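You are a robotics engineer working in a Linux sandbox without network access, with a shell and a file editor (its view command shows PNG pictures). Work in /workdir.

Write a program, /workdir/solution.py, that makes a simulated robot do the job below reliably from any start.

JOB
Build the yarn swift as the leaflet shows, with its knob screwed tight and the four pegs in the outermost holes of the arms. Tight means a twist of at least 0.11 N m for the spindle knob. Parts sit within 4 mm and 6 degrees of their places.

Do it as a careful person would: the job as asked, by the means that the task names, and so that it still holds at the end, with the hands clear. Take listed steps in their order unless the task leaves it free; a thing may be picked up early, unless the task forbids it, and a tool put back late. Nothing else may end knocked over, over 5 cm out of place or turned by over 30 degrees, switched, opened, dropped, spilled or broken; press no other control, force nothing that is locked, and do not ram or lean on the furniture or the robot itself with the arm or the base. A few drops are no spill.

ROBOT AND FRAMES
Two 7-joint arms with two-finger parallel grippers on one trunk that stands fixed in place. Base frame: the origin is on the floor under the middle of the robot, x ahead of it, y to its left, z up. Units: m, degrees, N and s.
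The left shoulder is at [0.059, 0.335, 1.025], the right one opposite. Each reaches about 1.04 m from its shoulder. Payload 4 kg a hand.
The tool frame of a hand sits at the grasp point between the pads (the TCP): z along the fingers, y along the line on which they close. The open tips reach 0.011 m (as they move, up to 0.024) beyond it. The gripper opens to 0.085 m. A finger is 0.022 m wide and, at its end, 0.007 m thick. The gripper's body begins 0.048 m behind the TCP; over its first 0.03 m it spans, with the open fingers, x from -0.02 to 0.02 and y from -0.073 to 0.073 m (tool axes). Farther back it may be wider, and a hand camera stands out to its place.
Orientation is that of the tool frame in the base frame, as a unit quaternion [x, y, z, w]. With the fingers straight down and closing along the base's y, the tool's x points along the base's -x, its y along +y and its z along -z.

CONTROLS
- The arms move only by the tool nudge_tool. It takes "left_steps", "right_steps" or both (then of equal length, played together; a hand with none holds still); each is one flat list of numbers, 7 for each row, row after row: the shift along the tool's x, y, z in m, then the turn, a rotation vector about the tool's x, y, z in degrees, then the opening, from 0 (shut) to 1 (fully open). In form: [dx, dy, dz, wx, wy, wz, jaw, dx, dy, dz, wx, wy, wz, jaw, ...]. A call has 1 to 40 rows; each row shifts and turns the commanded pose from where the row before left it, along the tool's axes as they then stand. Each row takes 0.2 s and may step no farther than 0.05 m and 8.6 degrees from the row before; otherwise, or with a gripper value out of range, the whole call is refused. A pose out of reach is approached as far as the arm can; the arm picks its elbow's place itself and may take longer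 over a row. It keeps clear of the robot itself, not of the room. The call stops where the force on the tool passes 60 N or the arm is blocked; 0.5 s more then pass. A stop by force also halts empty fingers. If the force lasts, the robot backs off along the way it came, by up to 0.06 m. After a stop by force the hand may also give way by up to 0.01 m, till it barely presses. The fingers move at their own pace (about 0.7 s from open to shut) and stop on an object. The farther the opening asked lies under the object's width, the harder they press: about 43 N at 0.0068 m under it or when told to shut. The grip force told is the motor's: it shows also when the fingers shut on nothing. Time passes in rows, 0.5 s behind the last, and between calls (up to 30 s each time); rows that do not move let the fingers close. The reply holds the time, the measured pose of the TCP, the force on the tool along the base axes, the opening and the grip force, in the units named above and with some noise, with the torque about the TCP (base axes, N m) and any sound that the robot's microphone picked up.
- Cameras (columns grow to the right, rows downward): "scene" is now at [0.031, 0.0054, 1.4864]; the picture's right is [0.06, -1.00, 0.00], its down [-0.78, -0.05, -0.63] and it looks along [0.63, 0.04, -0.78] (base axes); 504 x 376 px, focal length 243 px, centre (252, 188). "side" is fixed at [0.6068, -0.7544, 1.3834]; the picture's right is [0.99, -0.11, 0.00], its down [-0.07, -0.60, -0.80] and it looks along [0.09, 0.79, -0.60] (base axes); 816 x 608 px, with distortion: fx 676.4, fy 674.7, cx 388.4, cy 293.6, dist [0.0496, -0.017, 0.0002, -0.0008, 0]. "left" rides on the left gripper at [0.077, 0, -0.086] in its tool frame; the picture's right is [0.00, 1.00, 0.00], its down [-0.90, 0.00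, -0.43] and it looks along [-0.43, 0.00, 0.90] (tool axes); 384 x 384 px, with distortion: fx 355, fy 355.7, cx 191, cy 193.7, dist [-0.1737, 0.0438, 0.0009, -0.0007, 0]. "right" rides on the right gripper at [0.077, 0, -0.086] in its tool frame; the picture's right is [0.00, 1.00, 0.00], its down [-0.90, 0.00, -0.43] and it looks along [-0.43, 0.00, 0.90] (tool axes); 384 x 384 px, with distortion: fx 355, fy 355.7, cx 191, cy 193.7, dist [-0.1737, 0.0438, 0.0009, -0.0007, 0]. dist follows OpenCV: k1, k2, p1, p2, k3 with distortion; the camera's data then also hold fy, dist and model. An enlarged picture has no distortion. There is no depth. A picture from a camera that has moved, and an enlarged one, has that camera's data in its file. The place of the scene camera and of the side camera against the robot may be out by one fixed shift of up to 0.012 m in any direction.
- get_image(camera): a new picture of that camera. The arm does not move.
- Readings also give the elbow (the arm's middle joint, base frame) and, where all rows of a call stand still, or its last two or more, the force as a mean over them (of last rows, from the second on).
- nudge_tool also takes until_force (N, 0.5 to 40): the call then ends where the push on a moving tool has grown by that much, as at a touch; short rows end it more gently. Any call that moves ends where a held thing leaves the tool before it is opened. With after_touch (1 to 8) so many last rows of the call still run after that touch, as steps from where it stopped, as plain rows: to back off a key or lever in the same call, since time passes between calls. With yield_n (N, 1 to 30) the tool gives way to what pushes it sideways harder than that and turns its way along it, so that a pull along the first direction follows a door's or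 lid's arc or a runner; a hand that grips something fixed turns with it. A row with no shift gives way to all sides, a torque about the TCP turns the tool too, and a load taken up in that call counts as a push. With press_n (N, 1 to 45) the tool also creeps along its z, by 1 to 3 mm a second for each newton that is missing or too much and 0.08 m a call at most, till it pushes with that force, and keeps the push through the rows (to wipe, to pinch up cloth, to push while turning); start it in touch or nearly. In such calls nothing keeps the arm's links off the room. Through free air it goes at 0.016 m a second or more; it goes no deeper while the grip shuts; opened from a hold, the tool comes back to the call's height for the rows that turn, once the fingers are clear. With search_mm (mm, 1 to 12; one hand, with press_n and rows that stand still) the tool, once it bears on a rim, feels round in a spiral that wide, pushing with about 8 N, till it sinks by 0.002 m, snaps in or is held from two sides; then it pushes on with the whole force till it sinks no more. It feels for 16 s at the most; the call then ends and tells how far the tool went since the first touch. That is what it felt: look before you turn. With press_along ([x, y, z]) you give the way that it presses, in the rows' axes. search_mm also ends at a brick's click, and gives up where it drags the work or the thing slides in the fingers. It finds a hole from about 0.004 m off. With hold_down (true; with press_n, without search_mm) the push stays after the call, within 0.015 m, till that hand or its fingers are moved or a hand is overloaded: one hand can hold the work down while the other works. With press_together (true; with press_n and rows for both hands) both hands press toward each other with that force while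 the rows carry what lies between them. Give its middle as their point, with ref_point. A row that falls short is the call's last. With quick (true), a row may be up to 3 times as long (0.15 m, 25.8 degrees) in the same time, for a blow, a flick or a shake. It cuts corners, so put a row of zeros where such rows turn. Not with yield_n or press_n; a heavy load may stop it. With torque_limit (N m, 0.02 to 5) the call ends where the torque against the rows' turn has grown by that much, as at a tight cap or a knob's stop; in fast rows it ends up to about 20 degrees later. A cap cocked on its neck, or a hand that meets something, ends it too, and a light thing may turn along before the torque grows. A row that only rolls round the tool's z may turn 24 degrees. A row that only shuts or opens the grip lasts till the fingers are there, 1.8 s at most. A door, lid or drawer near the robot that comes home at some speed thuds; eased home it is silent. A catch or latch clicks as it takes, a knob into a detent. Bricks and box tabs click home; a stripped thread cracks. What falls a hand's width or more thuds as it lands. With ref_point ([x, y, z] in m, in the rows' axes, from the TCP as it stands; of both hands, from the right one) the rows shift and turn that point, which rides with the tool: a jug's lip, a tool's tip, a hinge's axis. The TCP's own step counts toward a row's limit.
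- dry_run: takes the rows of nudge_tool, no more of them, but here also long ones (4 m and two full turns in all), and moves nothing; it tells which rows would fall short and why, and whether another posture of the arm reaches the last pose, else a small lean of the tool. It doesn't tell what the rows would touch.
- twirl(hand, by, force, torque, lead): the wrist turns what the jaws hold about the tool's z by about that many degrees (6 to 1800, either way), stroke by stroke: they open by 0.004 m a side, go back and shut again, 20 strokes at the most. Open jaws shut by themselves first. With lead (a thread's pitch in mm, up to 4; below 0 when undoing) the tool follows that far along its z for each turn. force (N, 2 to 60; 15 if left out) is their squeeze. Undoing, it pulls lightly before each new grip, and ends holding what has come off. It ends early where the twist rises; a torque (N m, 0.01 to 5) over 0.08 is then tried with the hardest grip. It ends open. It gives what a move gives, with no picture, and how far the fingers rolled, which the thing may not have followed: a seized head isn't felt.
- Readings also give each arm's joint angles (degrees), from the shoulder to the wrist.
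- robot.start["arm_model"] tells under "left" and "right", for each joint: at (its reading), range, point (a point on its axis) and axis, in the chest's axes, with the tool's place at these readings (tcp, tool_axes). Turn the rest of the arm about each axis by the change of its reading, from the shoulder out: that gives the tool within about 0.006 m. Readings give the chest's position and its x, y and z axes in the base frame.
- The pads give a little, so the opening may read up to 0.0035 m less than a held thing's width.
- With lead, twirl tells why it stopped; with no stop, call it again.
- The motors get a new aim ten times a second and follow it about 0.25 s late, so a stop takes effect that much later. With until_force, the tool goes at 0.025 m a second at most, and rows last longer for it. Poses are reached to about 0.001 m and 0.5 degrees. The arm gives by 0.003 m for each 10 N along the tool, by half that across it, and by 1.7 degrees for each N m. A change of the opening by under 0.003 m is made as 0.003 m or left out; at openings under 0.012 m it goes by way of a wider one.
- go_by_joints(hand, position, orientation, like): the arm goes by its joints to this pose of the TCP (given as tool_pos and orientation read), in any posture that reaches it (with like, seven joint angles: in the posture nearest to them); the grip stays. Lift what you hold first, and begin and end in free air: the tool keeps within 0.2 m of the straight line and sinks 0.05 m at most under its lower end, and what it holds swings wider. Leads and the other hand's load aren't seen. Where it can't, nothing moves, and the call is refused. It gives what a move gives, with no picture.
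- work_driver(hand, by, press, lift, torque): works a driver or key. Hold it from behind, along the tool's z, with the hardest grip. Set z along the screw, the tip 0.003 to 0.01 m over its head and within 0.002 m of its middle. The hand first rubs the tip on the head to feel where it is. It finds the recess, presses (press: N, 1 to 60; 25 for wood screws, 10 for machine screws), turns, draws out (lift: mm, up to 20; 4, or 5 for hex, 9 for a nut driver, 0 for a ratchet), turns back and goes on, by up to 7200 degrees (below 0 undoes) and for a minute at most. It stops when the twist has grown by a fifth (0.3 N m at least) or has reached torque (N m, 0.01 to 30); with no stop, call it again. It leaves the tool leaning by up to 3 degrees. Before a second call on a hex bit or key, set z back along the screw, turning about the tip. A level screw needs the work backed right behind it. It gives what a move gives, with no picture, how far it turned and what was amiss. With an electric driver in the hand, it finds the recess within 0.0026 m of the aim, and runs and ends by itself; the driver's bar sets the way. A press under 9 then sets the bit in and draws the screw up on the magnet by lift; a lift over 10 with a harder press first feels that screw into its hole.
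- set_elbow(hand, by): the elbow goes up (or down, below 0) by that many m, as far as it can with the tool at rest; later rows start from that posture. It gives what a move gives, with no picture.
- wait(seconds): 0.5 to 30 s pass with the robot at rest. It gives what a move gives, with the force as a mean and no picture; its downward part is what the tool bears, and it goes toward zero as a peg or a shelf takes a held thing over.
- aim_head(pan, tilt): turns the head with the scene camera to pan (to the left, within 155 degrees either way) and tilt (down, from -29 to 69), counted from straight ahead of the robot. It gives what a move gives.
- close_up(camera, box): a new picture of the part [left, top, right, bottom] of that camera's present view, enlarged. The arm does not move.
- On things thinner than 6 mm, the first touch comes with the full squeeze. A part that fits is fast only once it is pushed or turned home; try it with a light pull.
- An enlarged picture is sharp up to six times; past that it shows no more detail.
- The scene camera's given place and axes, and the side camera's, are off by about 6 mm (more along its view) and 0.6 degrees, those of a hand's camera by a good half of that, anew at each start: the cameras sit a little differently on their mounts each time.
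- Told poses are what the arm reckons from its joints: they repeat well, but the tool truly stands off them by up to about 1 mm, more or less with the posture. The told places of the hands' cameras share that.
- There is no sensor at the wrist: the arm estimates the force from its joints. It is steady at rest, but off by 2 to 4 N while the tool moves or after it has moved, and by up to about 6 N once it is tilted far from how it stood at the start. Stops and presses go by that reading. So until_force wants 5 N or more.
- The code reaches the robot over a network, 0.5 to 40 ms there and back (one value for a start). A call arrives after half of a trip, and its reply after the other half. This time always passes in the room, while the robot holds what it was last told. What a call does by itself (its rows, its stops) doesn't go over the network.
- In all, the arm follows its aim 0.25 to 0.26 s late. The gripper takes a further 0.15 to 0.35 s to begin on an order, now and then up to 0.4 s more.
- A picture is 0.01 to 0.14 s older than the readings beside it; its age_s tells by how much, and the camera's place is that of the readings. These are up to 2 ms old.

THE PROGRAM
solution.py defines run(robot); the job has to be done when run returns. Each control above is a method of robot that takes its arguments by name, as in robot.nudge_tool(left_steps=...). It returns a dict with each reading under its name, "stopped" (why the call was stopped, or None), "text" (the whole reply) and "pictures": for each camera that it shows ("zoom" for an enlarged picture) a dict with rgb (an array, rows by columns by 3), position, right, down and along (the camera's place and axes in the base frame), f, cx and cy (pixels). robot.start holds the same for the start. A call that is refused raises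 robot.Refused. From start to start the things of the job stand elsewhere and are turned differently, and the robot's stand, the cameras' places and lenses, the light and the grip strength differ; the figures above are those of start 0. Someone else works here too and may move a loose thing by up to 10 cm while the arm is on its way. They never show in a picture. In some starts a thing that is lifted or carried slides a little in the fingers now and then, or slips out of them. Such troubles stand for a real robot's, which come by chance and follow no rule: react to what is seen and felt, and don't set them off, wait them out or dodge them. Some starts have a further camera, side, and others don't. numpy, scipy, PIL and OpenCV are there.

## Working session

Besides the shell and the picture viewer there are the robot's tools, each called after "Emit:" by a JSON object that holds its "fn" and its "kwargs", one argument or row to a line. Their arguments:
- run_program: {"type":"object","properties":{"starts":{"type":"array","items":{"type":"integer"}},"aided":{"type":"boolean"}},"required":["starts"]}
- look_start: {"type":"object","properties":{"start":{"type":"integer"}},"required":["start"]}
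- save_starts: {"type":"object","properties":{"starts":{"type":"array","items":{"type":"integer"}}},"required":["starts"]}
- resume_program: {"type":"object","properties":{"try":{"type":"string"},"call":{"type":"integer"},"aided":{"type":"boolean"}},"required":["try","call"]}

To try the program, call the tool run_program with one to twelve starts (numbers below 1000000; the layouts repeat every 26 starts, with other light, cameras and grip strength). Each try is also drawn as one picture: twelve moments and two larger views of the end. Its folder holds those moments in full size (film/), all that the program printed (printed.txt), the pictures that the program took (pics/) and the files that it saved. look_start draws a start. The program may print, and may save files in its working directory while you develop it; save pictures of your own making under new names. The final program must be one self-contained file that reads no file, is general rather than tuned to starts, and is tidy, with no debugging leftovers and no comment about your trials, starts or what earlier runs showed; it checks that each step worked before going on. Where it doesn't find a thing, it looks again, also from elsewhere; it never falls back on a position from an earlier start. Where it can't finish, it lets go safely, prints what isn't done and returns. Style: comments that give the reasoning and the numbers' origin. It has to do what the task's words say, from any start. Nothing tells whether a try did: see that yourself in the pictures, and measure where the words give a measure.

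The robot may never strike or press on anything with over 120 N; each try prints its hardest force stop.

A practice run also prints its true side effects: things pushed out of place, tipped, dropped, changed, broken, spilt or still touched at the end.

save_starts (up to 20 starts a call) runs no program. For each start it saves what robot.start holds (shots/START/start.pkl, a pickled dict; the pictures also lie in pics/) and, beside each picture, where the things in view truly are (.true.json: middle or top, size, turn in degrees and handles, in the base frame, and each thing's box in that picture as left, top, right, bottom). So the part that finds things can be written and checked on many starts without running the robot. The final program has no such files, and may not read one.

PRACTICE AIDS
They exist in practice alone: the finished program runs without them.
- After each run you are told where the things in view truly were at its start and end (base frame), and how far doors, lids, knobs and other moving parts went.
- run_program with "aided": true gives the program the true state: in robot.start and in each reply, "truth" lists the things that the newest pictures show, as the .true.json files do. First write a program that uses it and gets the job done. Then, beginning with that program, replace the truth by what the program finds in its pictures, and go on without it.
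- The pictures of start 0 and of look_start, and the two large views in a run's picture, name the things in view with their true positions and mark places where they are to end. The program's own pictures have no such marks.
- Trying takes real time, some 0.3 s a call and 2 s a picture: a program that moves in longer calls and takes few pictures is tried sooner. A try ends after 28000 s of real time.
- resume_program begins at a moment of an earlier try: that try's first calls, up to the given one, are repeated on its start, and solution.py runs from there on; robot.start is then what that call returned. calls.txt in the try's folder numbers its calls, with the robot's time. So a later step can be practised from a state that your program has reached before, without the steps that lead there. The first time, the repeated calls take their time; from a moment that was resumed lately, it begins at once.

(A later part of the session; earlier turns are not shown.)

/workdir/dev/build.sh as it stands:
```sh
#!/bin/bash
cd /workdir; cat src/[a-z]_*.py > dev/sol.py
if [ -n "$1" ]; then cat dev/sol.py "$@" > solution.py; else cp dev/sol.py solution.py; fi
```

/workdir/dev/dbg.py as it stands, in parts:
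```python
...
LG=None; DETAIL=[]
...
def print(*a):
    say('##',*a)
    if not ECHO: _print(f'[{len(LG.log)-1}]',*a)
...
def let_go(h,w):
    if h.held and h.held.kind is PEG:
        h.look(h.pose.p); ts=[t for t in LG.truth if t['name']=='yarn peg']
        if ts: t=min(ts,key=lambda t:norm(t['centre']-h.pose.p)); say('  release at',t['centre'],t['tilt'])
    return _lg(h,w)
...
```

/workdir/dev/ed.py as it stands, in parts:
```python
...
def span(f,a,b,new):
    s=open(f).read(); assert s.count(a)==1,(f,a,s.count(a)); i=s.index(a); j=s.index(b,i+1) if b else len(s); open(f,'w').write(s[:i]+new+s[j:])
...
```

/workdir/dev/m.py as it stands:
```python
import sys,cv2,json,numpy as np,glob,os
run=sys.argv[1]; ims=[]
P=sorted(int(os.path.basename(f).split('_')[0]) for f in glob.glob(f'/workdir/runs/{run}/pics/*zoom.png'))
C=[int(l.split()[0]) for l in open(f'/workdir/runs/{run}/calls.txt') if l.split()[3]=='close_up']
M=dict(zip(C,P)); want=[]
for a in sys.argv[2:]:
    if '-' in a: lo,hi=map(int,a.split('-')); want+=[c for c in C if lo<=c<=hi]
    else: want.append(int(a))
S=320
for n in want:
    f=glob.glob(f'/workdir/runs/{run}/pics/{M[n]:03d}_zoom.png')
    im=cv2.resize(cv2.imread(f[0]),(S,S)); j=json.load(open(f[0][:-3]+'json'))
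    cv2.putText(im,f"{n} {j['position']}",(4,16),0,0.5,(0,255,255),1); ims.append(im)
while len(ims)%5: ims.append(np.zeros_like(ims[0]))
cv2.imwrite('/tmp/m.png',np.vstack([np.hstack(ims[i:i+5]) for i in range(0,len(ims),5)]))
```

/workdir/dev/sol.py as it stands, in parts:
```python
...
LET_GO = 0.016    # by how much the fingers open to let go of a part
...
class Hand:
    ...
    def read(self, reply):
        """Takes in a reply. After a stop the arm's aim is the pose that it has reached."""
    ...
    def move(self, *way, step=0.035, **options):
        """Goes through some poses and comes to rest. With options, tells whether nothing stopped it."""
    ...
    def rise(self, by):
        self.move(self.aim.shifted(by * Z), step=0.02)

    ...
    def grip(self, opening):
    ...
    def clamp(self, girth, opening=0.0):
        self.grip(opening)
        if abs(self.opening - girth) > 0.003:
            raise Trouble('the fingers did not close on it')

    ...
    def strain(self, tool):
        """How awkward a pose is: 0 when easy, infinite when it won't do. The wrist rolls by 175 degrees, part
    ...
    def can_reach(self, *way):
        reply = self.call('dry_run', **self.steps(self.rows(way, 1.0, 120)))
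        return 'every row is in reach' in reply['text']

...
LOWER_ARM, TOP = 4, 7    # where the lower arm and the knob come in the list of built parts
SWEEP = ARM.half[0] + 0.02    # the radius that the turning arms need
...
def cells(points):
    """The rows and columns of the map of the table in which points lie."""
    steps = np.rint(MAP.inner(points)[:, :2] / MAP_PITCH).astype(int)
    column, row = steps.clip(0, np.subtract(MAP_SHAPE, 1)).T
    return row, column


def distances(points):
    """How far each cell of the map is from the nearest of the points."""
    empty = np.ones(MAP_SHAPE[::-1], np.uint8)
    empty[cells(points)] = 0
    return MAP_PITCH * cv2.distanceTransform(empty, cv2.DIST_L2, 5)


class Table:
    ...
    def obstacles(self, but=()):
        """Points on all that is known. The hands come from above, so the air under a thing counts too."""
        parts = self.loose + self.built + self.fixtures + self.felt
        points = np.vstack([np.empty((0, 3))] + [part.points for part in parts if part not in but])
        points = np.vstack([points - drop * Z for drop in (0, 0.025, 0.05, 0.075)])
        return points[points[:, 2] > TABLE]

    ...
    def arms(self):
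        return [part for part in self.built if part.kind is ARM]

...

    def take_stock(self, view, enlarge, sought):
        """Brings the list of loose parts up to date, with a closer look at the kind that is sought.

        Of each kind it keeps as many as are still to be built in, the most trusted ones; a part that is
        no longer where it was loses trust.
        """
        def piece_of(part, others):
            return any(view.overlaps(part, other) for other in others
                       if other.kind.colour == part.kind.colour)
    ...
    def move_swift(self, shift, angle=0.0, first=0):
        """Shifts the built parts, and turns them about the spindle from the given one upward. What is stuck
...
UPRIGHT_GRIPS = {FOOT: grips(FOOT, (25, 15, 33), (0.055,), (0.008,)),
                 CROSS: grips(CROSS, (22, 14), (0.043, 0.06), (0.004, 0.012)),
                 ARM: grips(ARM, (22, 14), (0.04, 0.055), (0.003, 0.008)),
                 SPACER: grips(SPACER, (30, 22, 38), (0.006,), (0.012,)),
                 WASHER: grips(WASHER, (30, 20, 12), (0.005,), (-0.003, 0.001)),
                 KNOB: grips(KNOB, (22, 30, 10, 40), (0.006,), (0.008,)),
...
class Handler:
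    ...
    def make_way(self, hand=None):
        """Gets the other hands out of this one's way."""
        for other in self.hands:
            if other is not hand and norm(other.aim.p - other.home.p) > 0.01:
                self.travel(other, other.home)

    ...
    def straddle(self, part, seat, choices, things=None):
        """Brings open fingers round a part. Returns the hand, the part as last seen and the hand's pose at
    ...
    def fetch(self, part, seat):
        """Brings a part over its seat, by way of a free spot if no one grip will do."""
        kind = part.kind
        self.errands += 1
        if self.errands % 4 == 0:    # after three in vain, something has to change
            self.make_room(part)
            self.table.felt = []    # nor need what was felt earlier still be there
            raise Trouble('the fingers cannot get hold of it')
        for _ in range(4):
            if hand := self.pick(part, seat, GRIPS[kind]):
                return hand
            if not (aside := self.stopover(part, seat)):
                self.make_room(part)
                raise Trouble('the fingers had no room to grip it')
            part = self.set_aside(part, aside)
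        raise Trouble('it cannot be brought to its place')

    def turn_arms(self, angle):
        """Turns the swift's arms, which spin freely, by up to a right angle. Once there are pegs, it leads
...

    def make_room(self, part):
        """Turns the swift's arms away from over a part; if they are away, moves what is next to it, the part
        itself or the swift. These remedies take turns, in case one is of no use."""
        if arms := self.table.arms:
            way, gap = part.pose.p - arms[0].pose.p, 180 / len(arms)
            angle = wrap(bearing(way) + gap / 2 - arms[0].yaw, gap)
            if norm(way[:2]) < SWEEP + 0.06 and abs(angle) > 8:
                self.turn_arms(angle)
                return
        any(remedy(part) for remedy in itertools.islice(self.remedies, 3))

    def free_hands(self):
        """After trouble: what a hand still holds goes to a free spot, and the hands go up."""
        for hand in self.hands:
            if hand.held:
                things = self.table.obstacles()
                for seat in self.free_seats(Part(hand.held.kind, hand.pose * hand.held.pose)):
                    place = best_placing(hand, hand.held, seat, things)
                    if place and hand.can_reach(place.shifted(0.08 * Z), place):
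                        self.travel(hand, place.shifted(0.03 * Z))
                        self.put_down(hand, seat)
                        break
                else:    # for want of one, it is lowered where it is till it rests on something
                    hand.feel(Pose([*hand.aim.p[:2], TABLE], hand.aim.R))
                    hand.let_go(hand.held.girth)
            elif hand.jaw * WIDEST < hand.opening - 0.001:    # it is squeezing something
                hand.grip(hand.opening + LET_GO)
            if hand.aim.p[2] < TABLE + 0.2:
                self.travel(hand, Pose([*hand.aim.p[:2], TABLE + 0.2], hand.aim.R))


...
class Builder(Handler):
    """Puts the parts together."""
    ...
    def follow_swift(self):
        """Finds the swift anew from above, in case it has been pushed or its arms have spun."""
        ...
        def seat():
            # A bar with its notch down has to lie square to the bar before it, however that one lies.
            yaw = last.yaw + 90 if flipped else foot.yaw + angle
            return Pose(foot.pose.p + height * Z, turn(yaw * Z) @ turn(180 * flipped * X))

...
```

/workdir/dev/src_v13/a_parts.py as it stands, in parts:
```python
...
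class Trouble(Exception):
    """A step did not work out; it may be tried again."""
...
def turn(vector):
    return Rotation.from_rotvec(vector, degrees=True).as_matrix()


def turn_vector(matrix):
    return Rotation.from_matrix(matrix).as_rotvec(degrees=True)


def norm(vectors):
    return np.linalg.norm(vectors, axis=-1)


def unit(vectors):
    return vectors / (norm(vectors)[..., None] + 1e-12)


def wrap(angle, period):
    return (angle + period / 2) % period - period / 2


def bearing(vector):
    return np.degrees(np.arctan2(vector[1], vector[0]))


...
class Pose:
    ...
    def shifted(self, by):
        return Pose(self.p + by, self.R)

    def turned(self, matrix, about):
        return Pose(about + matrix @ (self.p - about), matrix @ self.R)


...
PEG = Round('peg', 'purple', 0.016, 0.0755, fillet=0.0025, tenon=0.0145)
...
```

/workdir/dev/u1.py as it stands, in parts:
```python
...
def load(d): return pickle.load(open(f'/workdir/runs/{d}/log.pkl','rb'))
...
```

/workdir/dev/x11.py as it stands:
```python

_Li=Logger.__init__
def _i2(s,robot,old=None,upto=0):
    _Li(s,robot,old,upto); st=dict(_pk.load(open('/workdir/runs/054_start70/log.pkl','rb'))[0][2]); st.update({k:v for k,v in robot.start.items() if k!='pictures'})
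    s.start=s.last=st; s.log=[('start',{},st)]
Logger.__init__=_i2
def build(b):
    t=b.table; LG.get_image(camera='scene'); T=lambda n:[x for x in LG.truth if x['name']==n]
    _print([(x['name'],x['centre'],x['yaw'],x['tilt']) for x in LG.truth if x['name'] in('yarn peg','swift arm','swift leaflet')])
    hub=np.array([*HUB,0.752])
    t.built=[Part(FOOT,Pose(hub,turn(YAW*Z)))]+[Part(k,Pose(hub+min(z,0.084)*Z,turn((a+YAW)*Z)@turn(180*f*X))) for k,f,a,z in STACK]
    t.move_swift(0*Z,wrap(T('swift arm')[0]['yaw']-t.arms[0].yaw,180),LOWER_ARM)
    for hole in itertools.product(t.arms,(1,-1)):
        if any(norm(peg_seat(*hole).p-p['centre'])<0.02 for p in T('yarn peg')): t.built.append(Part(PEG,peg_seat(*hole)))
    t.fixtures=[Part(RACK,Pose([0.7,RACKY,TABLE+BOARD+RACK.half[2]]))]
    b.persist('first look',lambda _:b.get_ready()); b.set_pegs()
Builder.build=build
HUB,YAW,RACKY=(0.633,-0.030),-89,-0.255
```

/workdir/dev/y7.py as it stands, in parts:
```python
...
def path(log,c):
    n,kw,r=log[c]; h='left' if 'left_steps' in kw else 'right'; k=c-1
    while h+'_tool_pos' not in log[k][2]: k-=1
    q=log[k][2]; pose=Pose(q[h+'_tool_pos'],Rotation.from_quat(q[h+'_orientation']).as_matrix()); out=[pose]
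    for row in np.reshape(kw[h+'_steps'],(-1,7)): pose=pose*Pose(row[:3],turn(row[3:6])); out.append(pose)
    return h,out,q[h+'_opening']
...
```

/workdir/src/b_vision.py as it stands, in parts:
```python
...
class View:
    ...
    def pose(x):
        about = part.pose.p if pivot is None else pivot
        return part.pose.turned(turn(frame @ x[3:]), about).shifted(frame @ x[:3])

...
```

View /tmp/m.png

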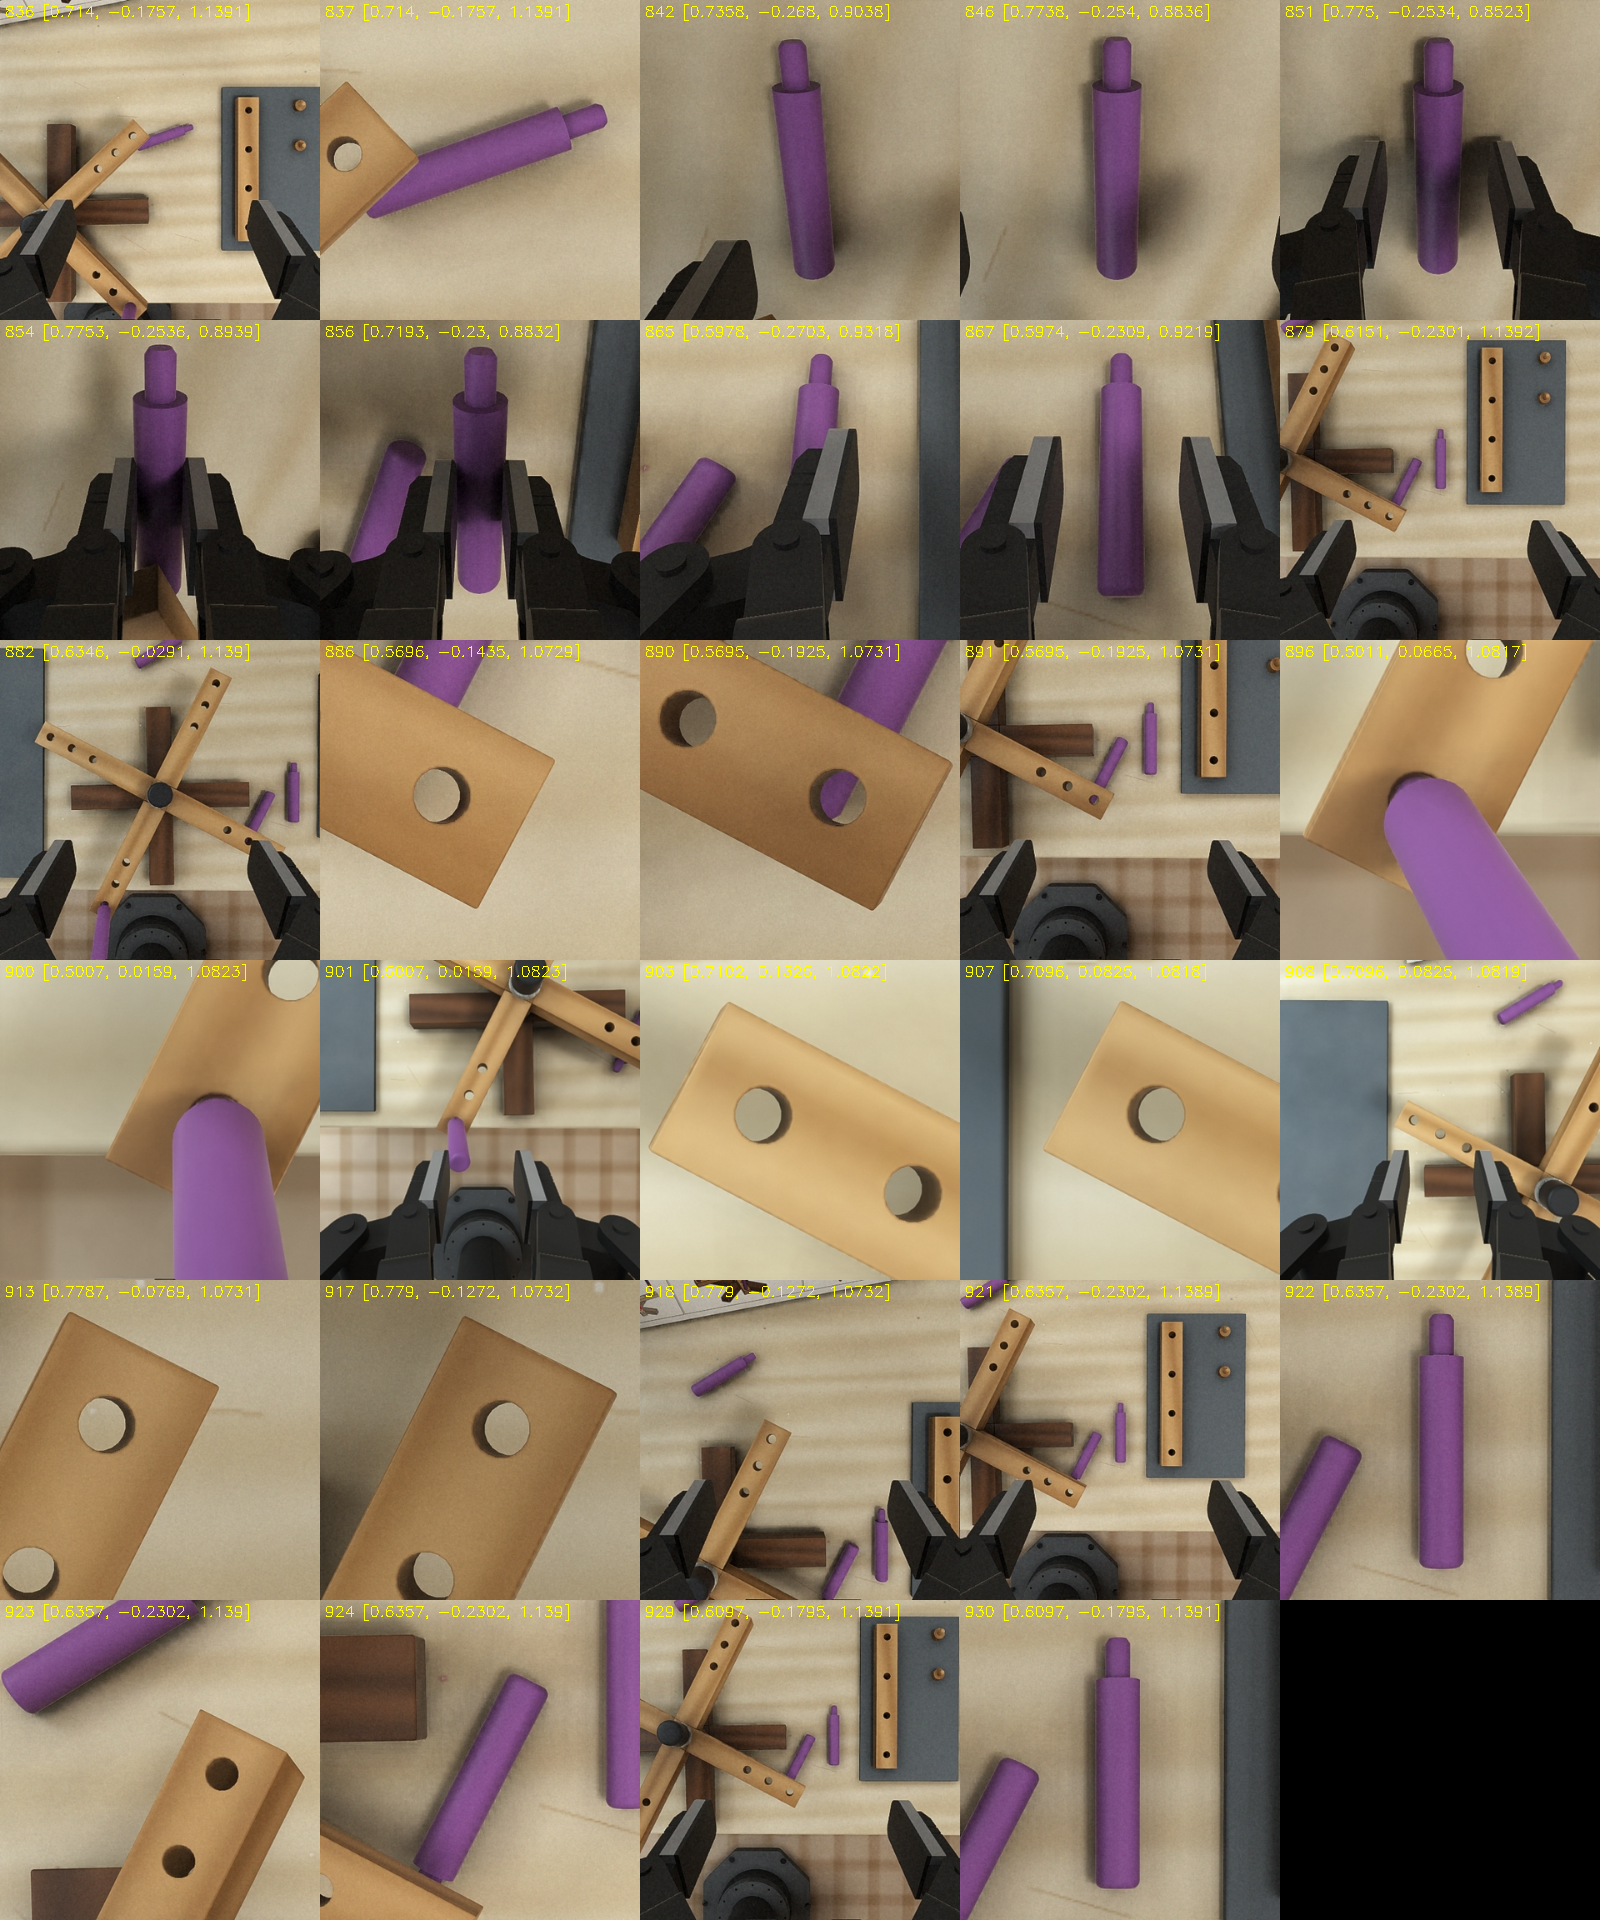

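```bash
cd /workdir; python3 dev/m.py 072_start117 2715-2800; awk '$1>=2715 && $1<=2800 {printf "%s%s(%.0f) ", $1, substr($4,1,1), $2-p; } {p=$2}' runs/072_start117/calls.txt; ls dev/*.py | tr '\n' ' ' | cut -c1-1500
```

```text
2715c(0) 2716n(1) 2717n(1) 2718c(0) 2719n(8) 2720n(1) 2721g(1) 2722n(2) 2723c(0) 2724c(0) 2725n(2) 2726c(0) 2727c(0) 2728n(2) 2729n(1) 2730c(0) 2731n(2) 2732c(0) 2733n(2) 2734c(0) 2735n(3) 2736c(0) 2737n(1) 2738n(1) 2739c(0) 2740n(2) 2741c(0) 2742n(2) 2743c(0) 2744n(3) 2745c(0) 2746n(1) 2747n(1) 2748c(0) 2749n(2) 2750c(0) 2751n(1) 2752c(0) 2753n(1) 2754c(0) 2755n(2) 2756c(0) 2757n(1) 2758c(0) 2759n(1) 2760c(0) 2761n(1) 2762n(2) 2763n(5) 2764n(1) 2765g(1) 2766n(4) 2767c(0) 2768n(1) 2769g(1) 2770n(2) 2771c(0) 2772c(0) 2773n(4) 2774d(0) 2775n(1) 2776g(1) 2777n(4) 2778c(0) 2779n(1) 2780g(1) 2781n(2) 2782c(0) 2783d(0) 2784n(1) 2785n(2) 2786n(4) 2787c(0) 2788n(1) 2789n(8) 2790n(4) 2791n(1) 2792n(2) 2793n(2) 2794g(1) 2795n(5) 2796n(1) 2797g(1) 2798n(4) 2799n(1) 2800c(0) dev/c1.py dev/c2.py dev/c3.py dev/calls.py dev/cfg.py dev/cmap.py dev/data.py dev/dbg.py dev/drop.py dev/e1.py dev/e10.py dev/e11.py dev/e12.py dev/e13.py dev/e14.py dev/e15.py dev/e16.py dev/e17.py dev/e2.py dev/e200.py dev/e201.py dev/e3.py dev/e4.py dev/e5.py dev/e6.py dev/e7.py dev/e8.py dev/e9.py dev/ed.py dev/exp1.py dev/h1.py dev/h2.py dev/h3.py dev/k1.py dev/k2.py dev/lay.py dev/lib0.py dev/m.py dev/mont.py dev/n1.py dev/n2.py dev/n3.py dev/ov.py dev/pegs.py dev/replay.py dev/res.py dev/rnd.py dev/sheet.py dev/show.py dev/sol.py dev/sol_045_debug.py dev/t1.py dev/t10.py dev/t11.py dev/t12.py dev/t13.py dev/t14.py dev/t2.py dev/t3.py dev/t3b.py dev/t4.py dev/t5.py dev/t6.py dev/t7.py dev/t8.py dev/t9.py dev/u1.py dev/u2.py dev/u3.py dev/u4.py dev/u5.py dev/u6.py dev/u7.py dev/v0.py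 dev/v0b.py dev/v1.py dev/v2.py dev/v3.py dev/v4.py dev/v5.py dev/v6.py dev/viz.py dev/w1.py dev/w2.py dev/w3.py dev/w4.py dev/w5.py dev/w6.py dev/w7.py dev/x1.py dev/x10.py dev/x11.py dev/x2.py dev/x3.py dev/x4.py dev/x5.py dev/x6.py dev/x7.py dev/x8.py dev/x9.py dev/y1.py dev/y2.py dev/y3.py dev/y4.py dev/y5.py dev/y6.py dev/y7.py dev/z1.py dev/z2.py dev/z3.py dev/z4.py dev/z5.py dev/z6.py 
```

View /tmp/m.png

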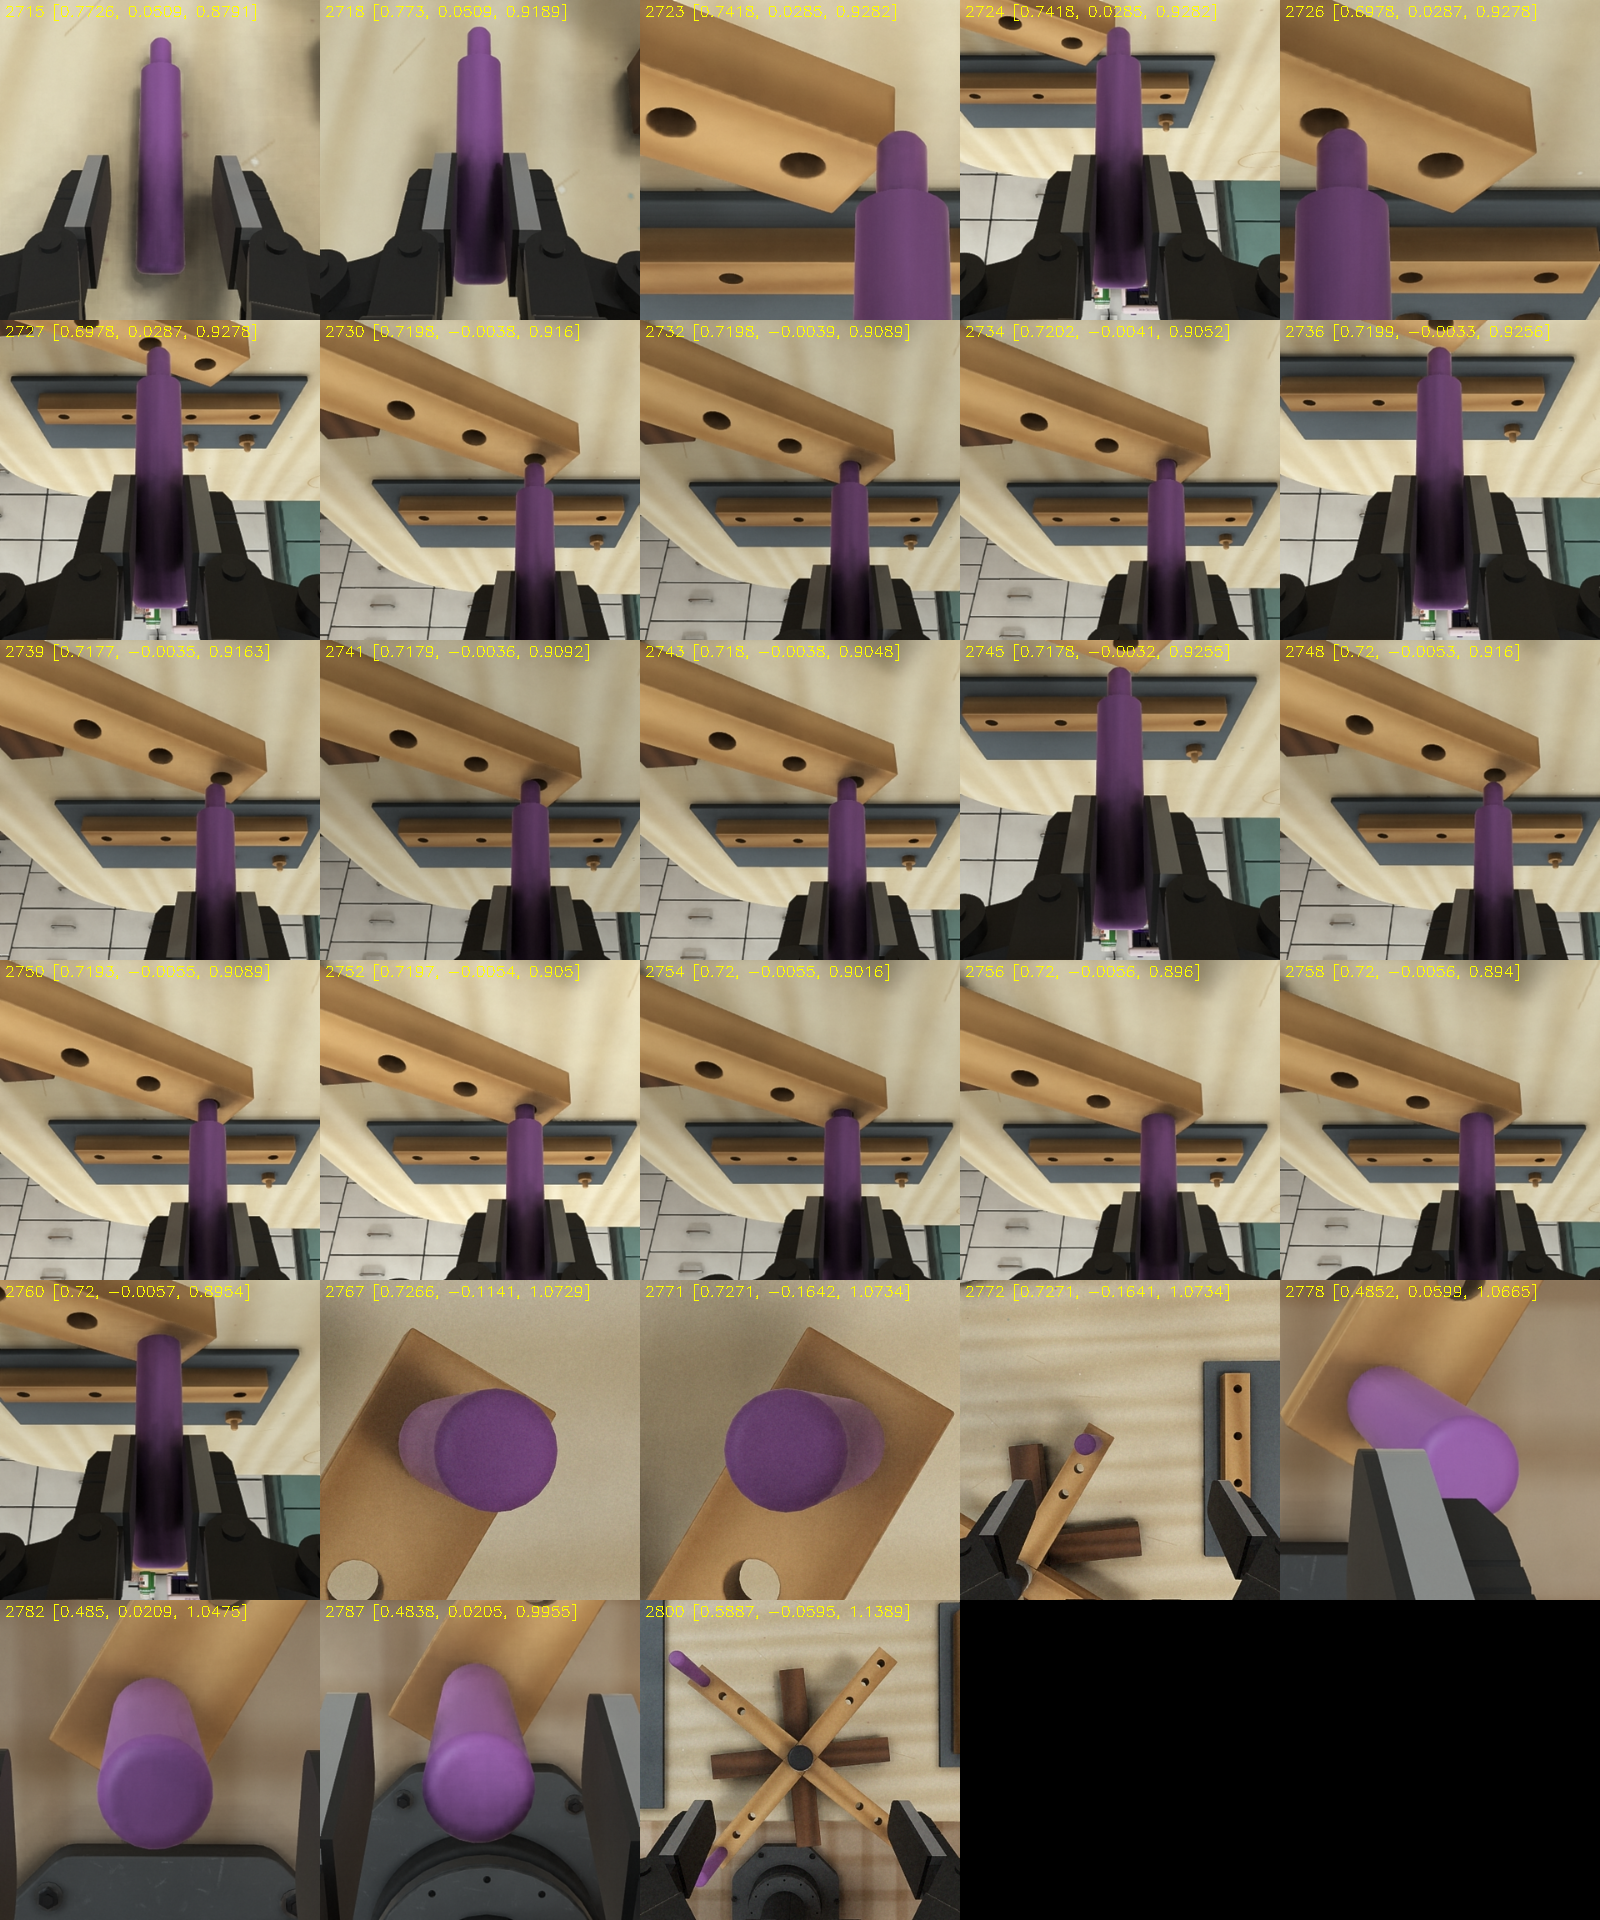

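```bash
cd /workdir; cat > dev/e202.py <<'EOF'
import sys; sys.path.insert(0,'dev'); from ed import *
sub(D,'''    def take_stock(self''','''    def under_arm(self, part):
        """Whether a part would meet one of the swift's arms on its way up; 12 mm allow for the map's cells."""
        return any(part.pose.p[2] < arm.pose.p[2] - 0.02
                   and distances(arm.points)[cells(part.points)].min() < 0.012 for arm in self.arms)

    def take_stock(self''')
sub(E,'''        kind = part.kind
        self.errands += 1
''','''        kind = part.kind
        if self.table.under_arm(part) and self.uncover(part):
            raise Trouble('it lay under an arm')
        self.errands += 1
''')
span(E,'''    def make_room(self, part):''','''    def free_hands(self):''','''    def uncover(self, part):
        """Turns a gap between the swift's arms over a part. Tells whether that was called for."""
        if arms := self.table.arms:
            way, gap = part.pose.p - arms[0].pose.p, 180 / len(arms)
            angle = wrap(bearing(way) + gap / 2 - arms[0].yaw, gap)
            if norm(way[:2]) < SWEEP + 0.06 and abs(angle) > 8:
                self.turn_arms(angle)
                return True
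        return False

    def make_room(self, part):
        """Turns the swift's arms away from over a part; if they are away, moves what is next to it, the part
        itself or the swift. These remedies take turns, in case one is of no use."""
        if not self.uncover(part):
            any(remedy(part) for remedy in itertools.islice(self.remedies, 3))

''')
EOF
python3 dev/e202.py; ls -la runs/054_start70/log.pkl; tail -3 runs/072_start116/calls.txt; sed -n '/^class Pose/,/^def /p' src/a_parts.py | head -50
cat > dev/x12.py <<'EOF'

HUB,YAW,RACKY=(0.635,-0.031),-89,-0.305
MODE=['now',0]
_plan=Builder.plan
def plan(b,part,seat,tk,things):
    mode,angle=MODE
    if mode=='now' or not angle: return _plan(b,part,seat,tk,things)
    tw=0 if mode=='none' else angle; hub=b.table.built[0].pose.p; opts=[]
    for cost,hand,tool,opening in tk:
        place=tool.turned(turn(tw*Z),part.pose.p).shifted(seat.p-part.pose.p)
        radial=abs(unit(tool.R[:,1]*(X+Y))@unit((part.pose.p-hub)*(X+Y)))
        if hand.strain(place)<np.inf: opts.append((cost+hand.strain(place)+(4*radial if mode=='cage' else 0),hand,tool,place,opening))
    for _,hand,tool,place,opening in sorted(opts,key=lambda o:o[0])[:30]:
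        b.make_way(hand)
        if hand.can_reach(tool.shifted(0.08*Z),tool,tool.shifted(0.08*Z),place.shifted(0.04*Z),place): return hand,tool,place,opening
Builder.plan=plan
def state():
    LG.get_image(camera='scene'); T=lambda n:[x for x in LG.truth if x['name']==n]
    a=T('swift arm'); p=T('yarn peg'); f=T('spindle foot')
    return 'tilt '+','.join(str(x['tilt']) for x in a)+' z '+','.join('%.1f'%(1000*x['centre'][2]-800) for x in p)+(' hub %.1f %.1f'%tuple(1000*np.array(f[0]['centre'][:2])) if f else '')
def trial(b,mode,angle):
    table,hub=b.table,b.table.built[0].pose.p
    handle=sorted(table.pegs,key=lambda peg:peg.pose.turned(turn(angle/2*Z),hub).p[0])[0]
    end=handle.pose.turned(turn(angle*Z),hub); MODE[:]=mode,angle
    ready=b.straddle(handle,end,UPRIGHT_GRIPS[PEG],table.obstacles(but=table.built)); MODE[:]='now',0
    if not ready: _print(mode,angle,'no plan'); return
    hand,found,place=ready
    if mode=='cage': hand.grip(PEG.width+0.003)
    else: hand.clamp(PEG.width)
    s0=state(); twist=turn_vector(place.R@hand.aim.R.T)[2]; way=[]
    for share in np.linspace(0,1,int(max(abs(angle),abs(twist))/1.5)+2):
        shift=found.pose.turned(turn(share*angle*Z),hub).p-found.pose.p
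        way.append(hand.aim.turned(turn(share*twist*Z),found.pose.p).shifted(shift))
    table.move_swift(0*Z,angle,LOWER_ARM); hand.move(*way); s1=state(); hand.let_go(PEG.width); s2=state()
    _print(f'{mode} {angle} {hand.name} tw {twist:.0f} op {hand.opening:.4f}| {s0} | {s1} | {s2}')
def go(b):
    for rep in range(2):
      for mode in ('cage','rigid','none','now'):
        for angle in ((90,-90,10,-10) if rep==0 else (-90,90,-10,10)):
            try: trial(b,mode,angle); b.follow_swift()
            except Trouble as e: _print(mode,angle,'trouble',e); MODE[:]='now',0; b.free_hands(); b.follow_swift()
            LG.get_image(camera='scene'); t=b.table
            for peg in t.pegs:
                if any(x['name']=='yarn peg' and x['centre'][2]<0.83 for x in LG.truth) and not any(x['name']=='yarn peg' and norm(peg.pose.p-x['centre'])<0.02 for x in LG.truth):
                    t.built.remove(peg); _print('   LOST a peg')
            if not t.pegs: return
Builder.set_pegs=go
EOF
dev/build.sh dev/dbg.py dev/x11.py dev/x12.py
```

```text
-rw-r--r-- 1 agent agent 12700530 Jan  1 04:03 runs/054_start70/log.pkl
847 1304.1 s close_up
848 1304.2 s close_up
849 1308.0 s nudge_tool
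class Pose:
    """A place p and axes R (as columns)."""

    def __init__(self, p, R=np.eye(3)):
        self.p, self.R = np.array(p, float), R

    def __mul__(self, other):
        return Pose(self.outer(other.p), self.R @ other.R)

    def inverse(self):
        return Pose(-self.p @ self.R, self.R.T)

    def outer(self, points):
        return np.asarray(points) @ self.R.T + self.p

    def inner(self, points):
        return (np.asarray(points) - self.p) @ self.R

    def shifted(self, by):
        return Pose(self.p + by, self.R)

    def turned(self, matrix, about):
        return Pose(about + matrix @ (self.p - about), matrix @ self.R)


def blend(a, b, share):
```

```bash
cd /workdir; sed -i 's/for rep in range(2)/for rep in range(1)/' dev/x12.py; dev/build.sh dev/dbg.py dev/x11.py dev/x12.py
```

```text
(no output)
```

Emit:
{"fn": "resume_program", "kwargs": {
  "try": "072_start116",
  "call": 849,
  "aided": true
}}

```text
start 116: the program ran to its end; ended at 1456 s after 101 calls; force stops 0; side effects: ys peg2 on the floor; picture: runs/073_start116/film.png
truly, at the start (base frame, m): spindle foot middle [0.705, -0.149, 0.789], turned -137.0 degrees; cross foot middle [0.706, 0.182, 0.758], turned 2.0 degrees; spindle spacer middle [0.61, -0.385, 0.761], turned -90.0 degrees; nylon washer middle [0.735, -0.385, 0.757], turned -90.0 degrees; nylon washer middle [0.795, -0.385, 0.757], turned -90.0 degrees; swift arm middle [0.704, 0.25, 0.755], turned 2.0 degrees; swift arm middle [0.701, 0.315, 0.755], turned 2.0 degrees; yarn peg middle [0.615, -0.305, 0.792], turned -90.0 degrees; yarn peg middle [0.672, -0.305, 0.792], turned -90.0 degrees; yarn peg middle [0.729, -0.305, 0.792], turned -90.0 degrees; yarn peg middle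 [0.786, -0.305, 0.792], turned -90.0 degrees; spindle knob middle [0.535, -0.323, 0.751], turned -56.0 degrees; arm board middle [0.704, 0.25, 0.743], turned -88.0 degrees; peg board middle [0.7, -0.345, 0.751], turned -90.0 degrees
truly, at the end (base frame, m): spindle foot middle [0.636, -0.03, 0.789], turned -90.0 degrees; cross foot middle [0.636, -0.03, 0.752], turned 0.0 degrees; spindle spacer middle [0.636, -0.03, 0.779], turned -83.0 degrees; nylon washer middle [0.636, -0.03, 0.797], turned -83.0 degrees; nylon washer middle [0.636, -0.03, 0.821], turned -129.0 degrees; swift arm middle [0.636, -0.029, 0.809], turned -51.0 degrees; swift arm middle [0.636, -0.029, 0.809], turned 39.0 degrees; yarn peg middle [0.734, -0.13, 0.748], turned -125.0 degrees; yarn peg middle [0.515, 0.177, 0.008], turned -85.0 degrees; yarn peg middle [0.842, -0.069, 0.748], turned 22.0 degrees; yarn peg middle [0.754, -0.114, 0.748], turned -137.0 degrees; spindle knob middle [0.636, -0.03, 0.836], turned -54.0 degrees; peg board middle [0.7, -0.345, 0.751], turned -90.0 degrees; arm board middle [0.704, 0.25, 0.743], turned -88.0 degrees
[('swift arm', [0.636, -0.031, 0.809], -47.0, 0), ('swift arm', [0.636, -0.031, 0.809], 44.0, 180), ('yarn peg', [0.525, -0.14, 0.848], -30.0, 0), ('yarn peg', [0.53, 0.083, 0.848], 134.0, 0), ('yarn peg', [0.747, 0.077, 0.847], 44.0, 0), ('yarn peg', [0.741, -0.144, 0.848], -51.0, 0)]
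cage 90 right tw 90 op 0.0316| tilt 0,180 z 48.0,48.0,47.0,48.0 hub 635.0 -31.0 | tilt 0,180 z 49.0,48.0,47.0,48.0 hub 635.0 -31.0 | tilt 0,180 z 49.0,48.0,47.0,48.0 hub 635.0 -31.0
[88] sound thud
cage -90 left tw -90 op 0.0325| tilt 0,180 z 49.0,48.0,47.0,48.0 hub 635.0 -31.0 | tilt 0,180 z 49.0,49.0,47.0,48.0 hub 635.0 -31.0 | tilt 0,179 z -52.0,-300.0,-52.0,-52.0 hub 636.0 -30.0
[90] sound thud, thud
   LOST a peg
   LOST a peg
   LOST a peg
   LOST a peg
[98] The swift is built.
calls 102 clock 1455.6 cpu 8
```

```bash
cd /workdir; cat > /tmp/s.py <<'EOF'
import pickle,numpy as np,cv2,sys
np.set_printoptions(precision=4,suppress=True,linewidth=200)
L=pickle.load(open(f'/workdir/runs/{sys.argv[1]}/log.pkl','rb')); lo,hi=map(int,sys.argv[2:4]); ims=[]
for i in range(lo,hi):
    n,kw,r=L[i]
    h='left' if 'left_steps' in kw or kw.get('hand')=='left' else 'right'
    rows=np.array(kw.get(h+'_steps',[])).reshape(-1,7)
    print(i,n,h,len(rows),r.get('clock'),r.get(h+'_tool_pos'),r.get(h+'_force'),r.get(h+'_opening'),r.get(h+'_joint angles'),r.get('stopped'),[r[k] for k in r if 'sound' in k or 'heard' in k])
    if len(rows) and len(rows)<9: print(rows)
    for k,v in (r.get('pictures') or {}).items():
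        im=cv2.imdecode(v['rgb'],1)[...,::-1]; 
        if k=='scene': im=im[110:250,150:350]
        im=cv2.resize(im,(480,400)); cv2.putText(im,str(i),(4,16),0,0.6,(0,255,255),2); ims.append(im)
while len(ims)%3: ims.append(np.zeros_like(ims[0]))
cv2.imwrite('/tmp/m.png',np.vstack([np.hstack(ims[i:i+3]) for i in range(0,len(ims),3)]))
EOF
python3 /tmp/s.py 073_start116 78 91
```

```text
78 nudge_tool left 1 1413.0 [0.5083, -0.1322, 0.9393] [-0.9, -1.3, 2.1] 0.0364 [57.2, 49.4, 2.9, 53.9, 20.3, 75.8, -90.1] None []
[[0.     0.     0.     0.     0.     0.     0.4235]]
79 nudge_tool left 7 1414.9 [0.5115, -0.1358, 0.9376] [-0.7, -1.2, 2.3] 0.0364 [57.2, 50.3, 2.9, 52.4, 20.2, 76.4, -89.9] None []
[[ 0.     -0.      0.      0.      0.      0.      0.4235]
 [ 0.     -0.      0.      0.      0.      0.      0.4235]
 [ 0.0006  0.0049  0.0002 -0.     -0.     -0.      0.4235]
 [-0.      0.      0.     -0.     -0.     -0.      0.4235]
 [-0.0004  0.      0.001  -0.     -0.     -0.      0.4235]
 [-0.      0.     -0.     -0.     -0.     -0.      0.4235]
 [-0.      0.     -0.     -0.     -0.     -0.      0.4235]]
80 nudge_tool left 15 1418.4 [0.5114, -0.1357, 0.886] [-0.3, 0.3, 1.3] 0.0364 [57.5, 52.6, 3.4, 57.2, 20.5, 69.7, -92.4] None []
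81 close_up right 0 None None None None None None []
82 nudge_tool left 1 1419.7 [0.5115, -0.1357, 0.8861] [-0.3, 0.4, 1.4] 0.0196 [57.5, 52.6, 3.4, 57.2, 20.5, 69.7, -92.4] None []
[[0.     0.     0.     0.     0.     0.     0.2235]]
83 get_image right 0 None None None None None None []
84 nudge_tool left 40 1428.3 [0.4795, 0.0156, 0.8866] [-1.0, -1.6, 0.2] 0.0196 [27.8, 28.3, -16.2, 108.5, 30.7, 25.4, -39.1] None []
85 nudge_tool left 24 1433.6 [0.529, 0.0915, 0.8862] [-1.8, 0.0, -0.1] 0.0196 [-12.2, 38.6, -47.1, 103.4, 27.8, 31.9, 14.9] None []
86 get_image right 0 None None None None None None []
87 nudge_tool left 1 1434.7 [0.529, 0.0915, 0.8862] [-1.7, 0.0, -0.1] 0.0325 [-12.2, 38.6, -47.1, 103.4, 27.8, 31.9, 14.9] None []
[[0.     0.     0.     0.     0.     0.     0.3765]]
88 nudge_tool left 5 1436.2 [0.5292, 0.0911, 0.9367] [-1.0, -0.5, -0.5] 0.0325 [-15.6, 35.5, -53.0, 99.4, 25.0, 39.9, 16.4] None ['thud']
[[ 0.0062  0.     -0.0155  0.      0.      0.      0.3765]
 [ 0.0063  0.     -0.0154  0.      0.      0.      0.3765]
 [ 0.0062  0.     -0.0155  0.      0.      0.      0.3765]
 [ 0.      0.      0.      0.      0.      0.      0.3765]
 [ 0.      0.      0.      0.      0.      0.      0.3765]]
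89 get_image right 0 None None None None None None []
90 nudge_tool left 5 1437.8 [0.5284, 0.0913, 1.03] [-0.7, -0.5, -0.2] 0.0325 [-18.9, 29.8, -58.6, 89.5, 18.3, 54.5, 20.4] None ['thud, thud']
[[ 0.0118  0.     -0.029   0.      0.      0.      0.3765]
 [ 0.0118  0.     -0.0291  0.      0.      0.      0.3765]
 [ 0.0118  0.     -0.029   0.      0.      0.      0.3765]
 [-0.      0.      0.      0.      0.      0.      0.3765]
 [-0.      0.      0.      0.      0.      0.      0.3765]]
```

View /tmp/m.png

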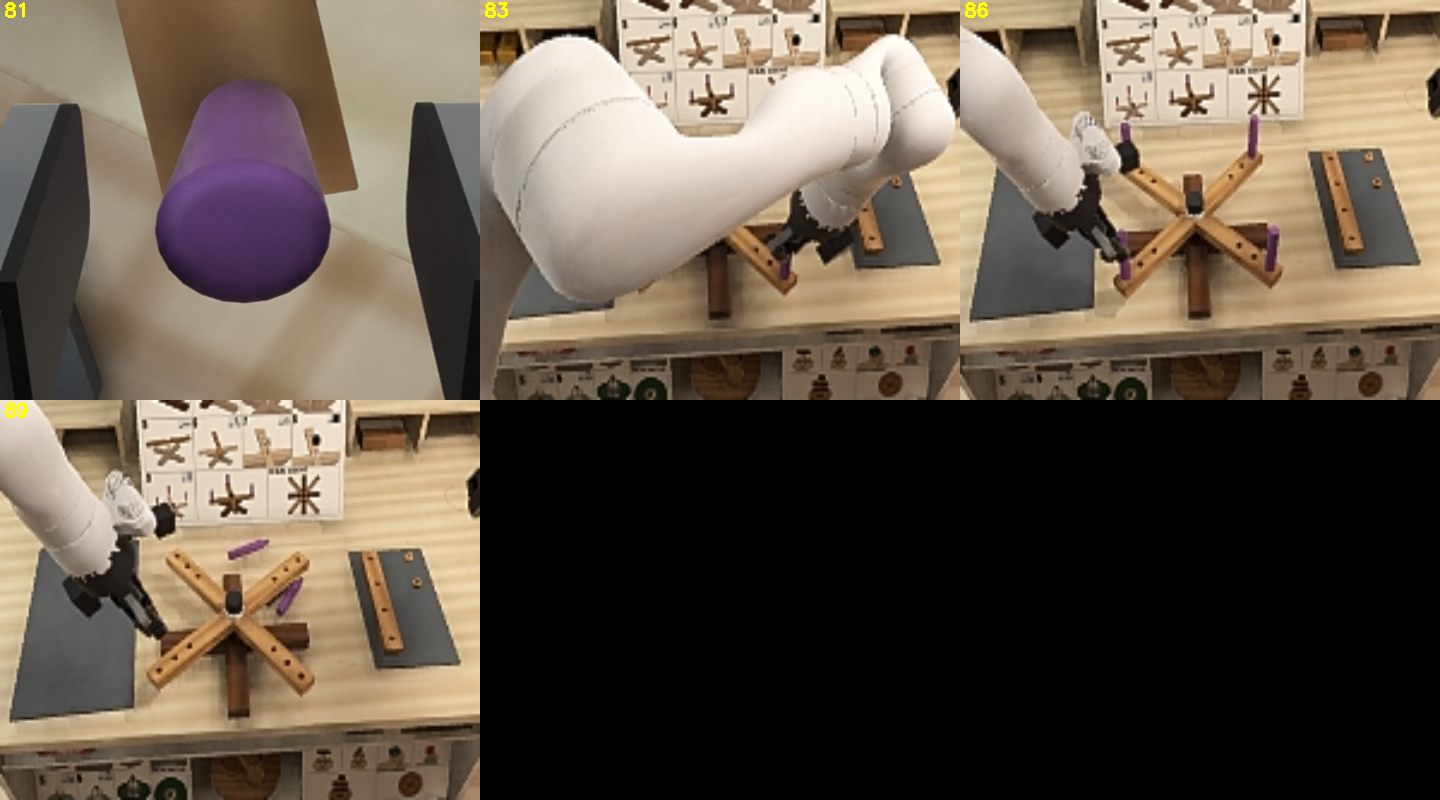

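```bash
cd /workdir; python3 - <<'EOF'
s=open('dev/x12.py').read()
s=s.replace("""s1=state(); hand.let_go(PEG.width); s2=state()""","""s1=state(); hand.grip(PEG.width+LET_GO); s2=state()
    for by in RISE: hand.rise(by); s2+=' | '+state()""")
s=s.replace("""' z '+""","""' yaw %s'%(a[0]['yaw'] if a else '')+' pt '+','.join(str(x['tilt']) for x in p)+' z '+""")
s=s.replace("""+(' hub %.1f %.1f'%tuple(1000*np.array(f[0]['centre'][:2])) if f else '')""","")
s=s.replace("""      for mode in ('cage','rigid','none','now'):
        for angle in ((90,-90,10,-10) if rep==0 else (-90,90,-10,10)):""","""      for mode,angles in SEQ:
        for angle in angles:""")
s+="""RISE=(0.008,0.012,0.03)
SEQ=[('cage',(90,-90)),('rigid',(90,-90)),('now',(10,-10))]
"""
open('dev/x12.py','w').write(s)
EOF
dev/build.sh dev/dbg.py dev/x11.py dev/x12.py
```

```text
(no output)
```

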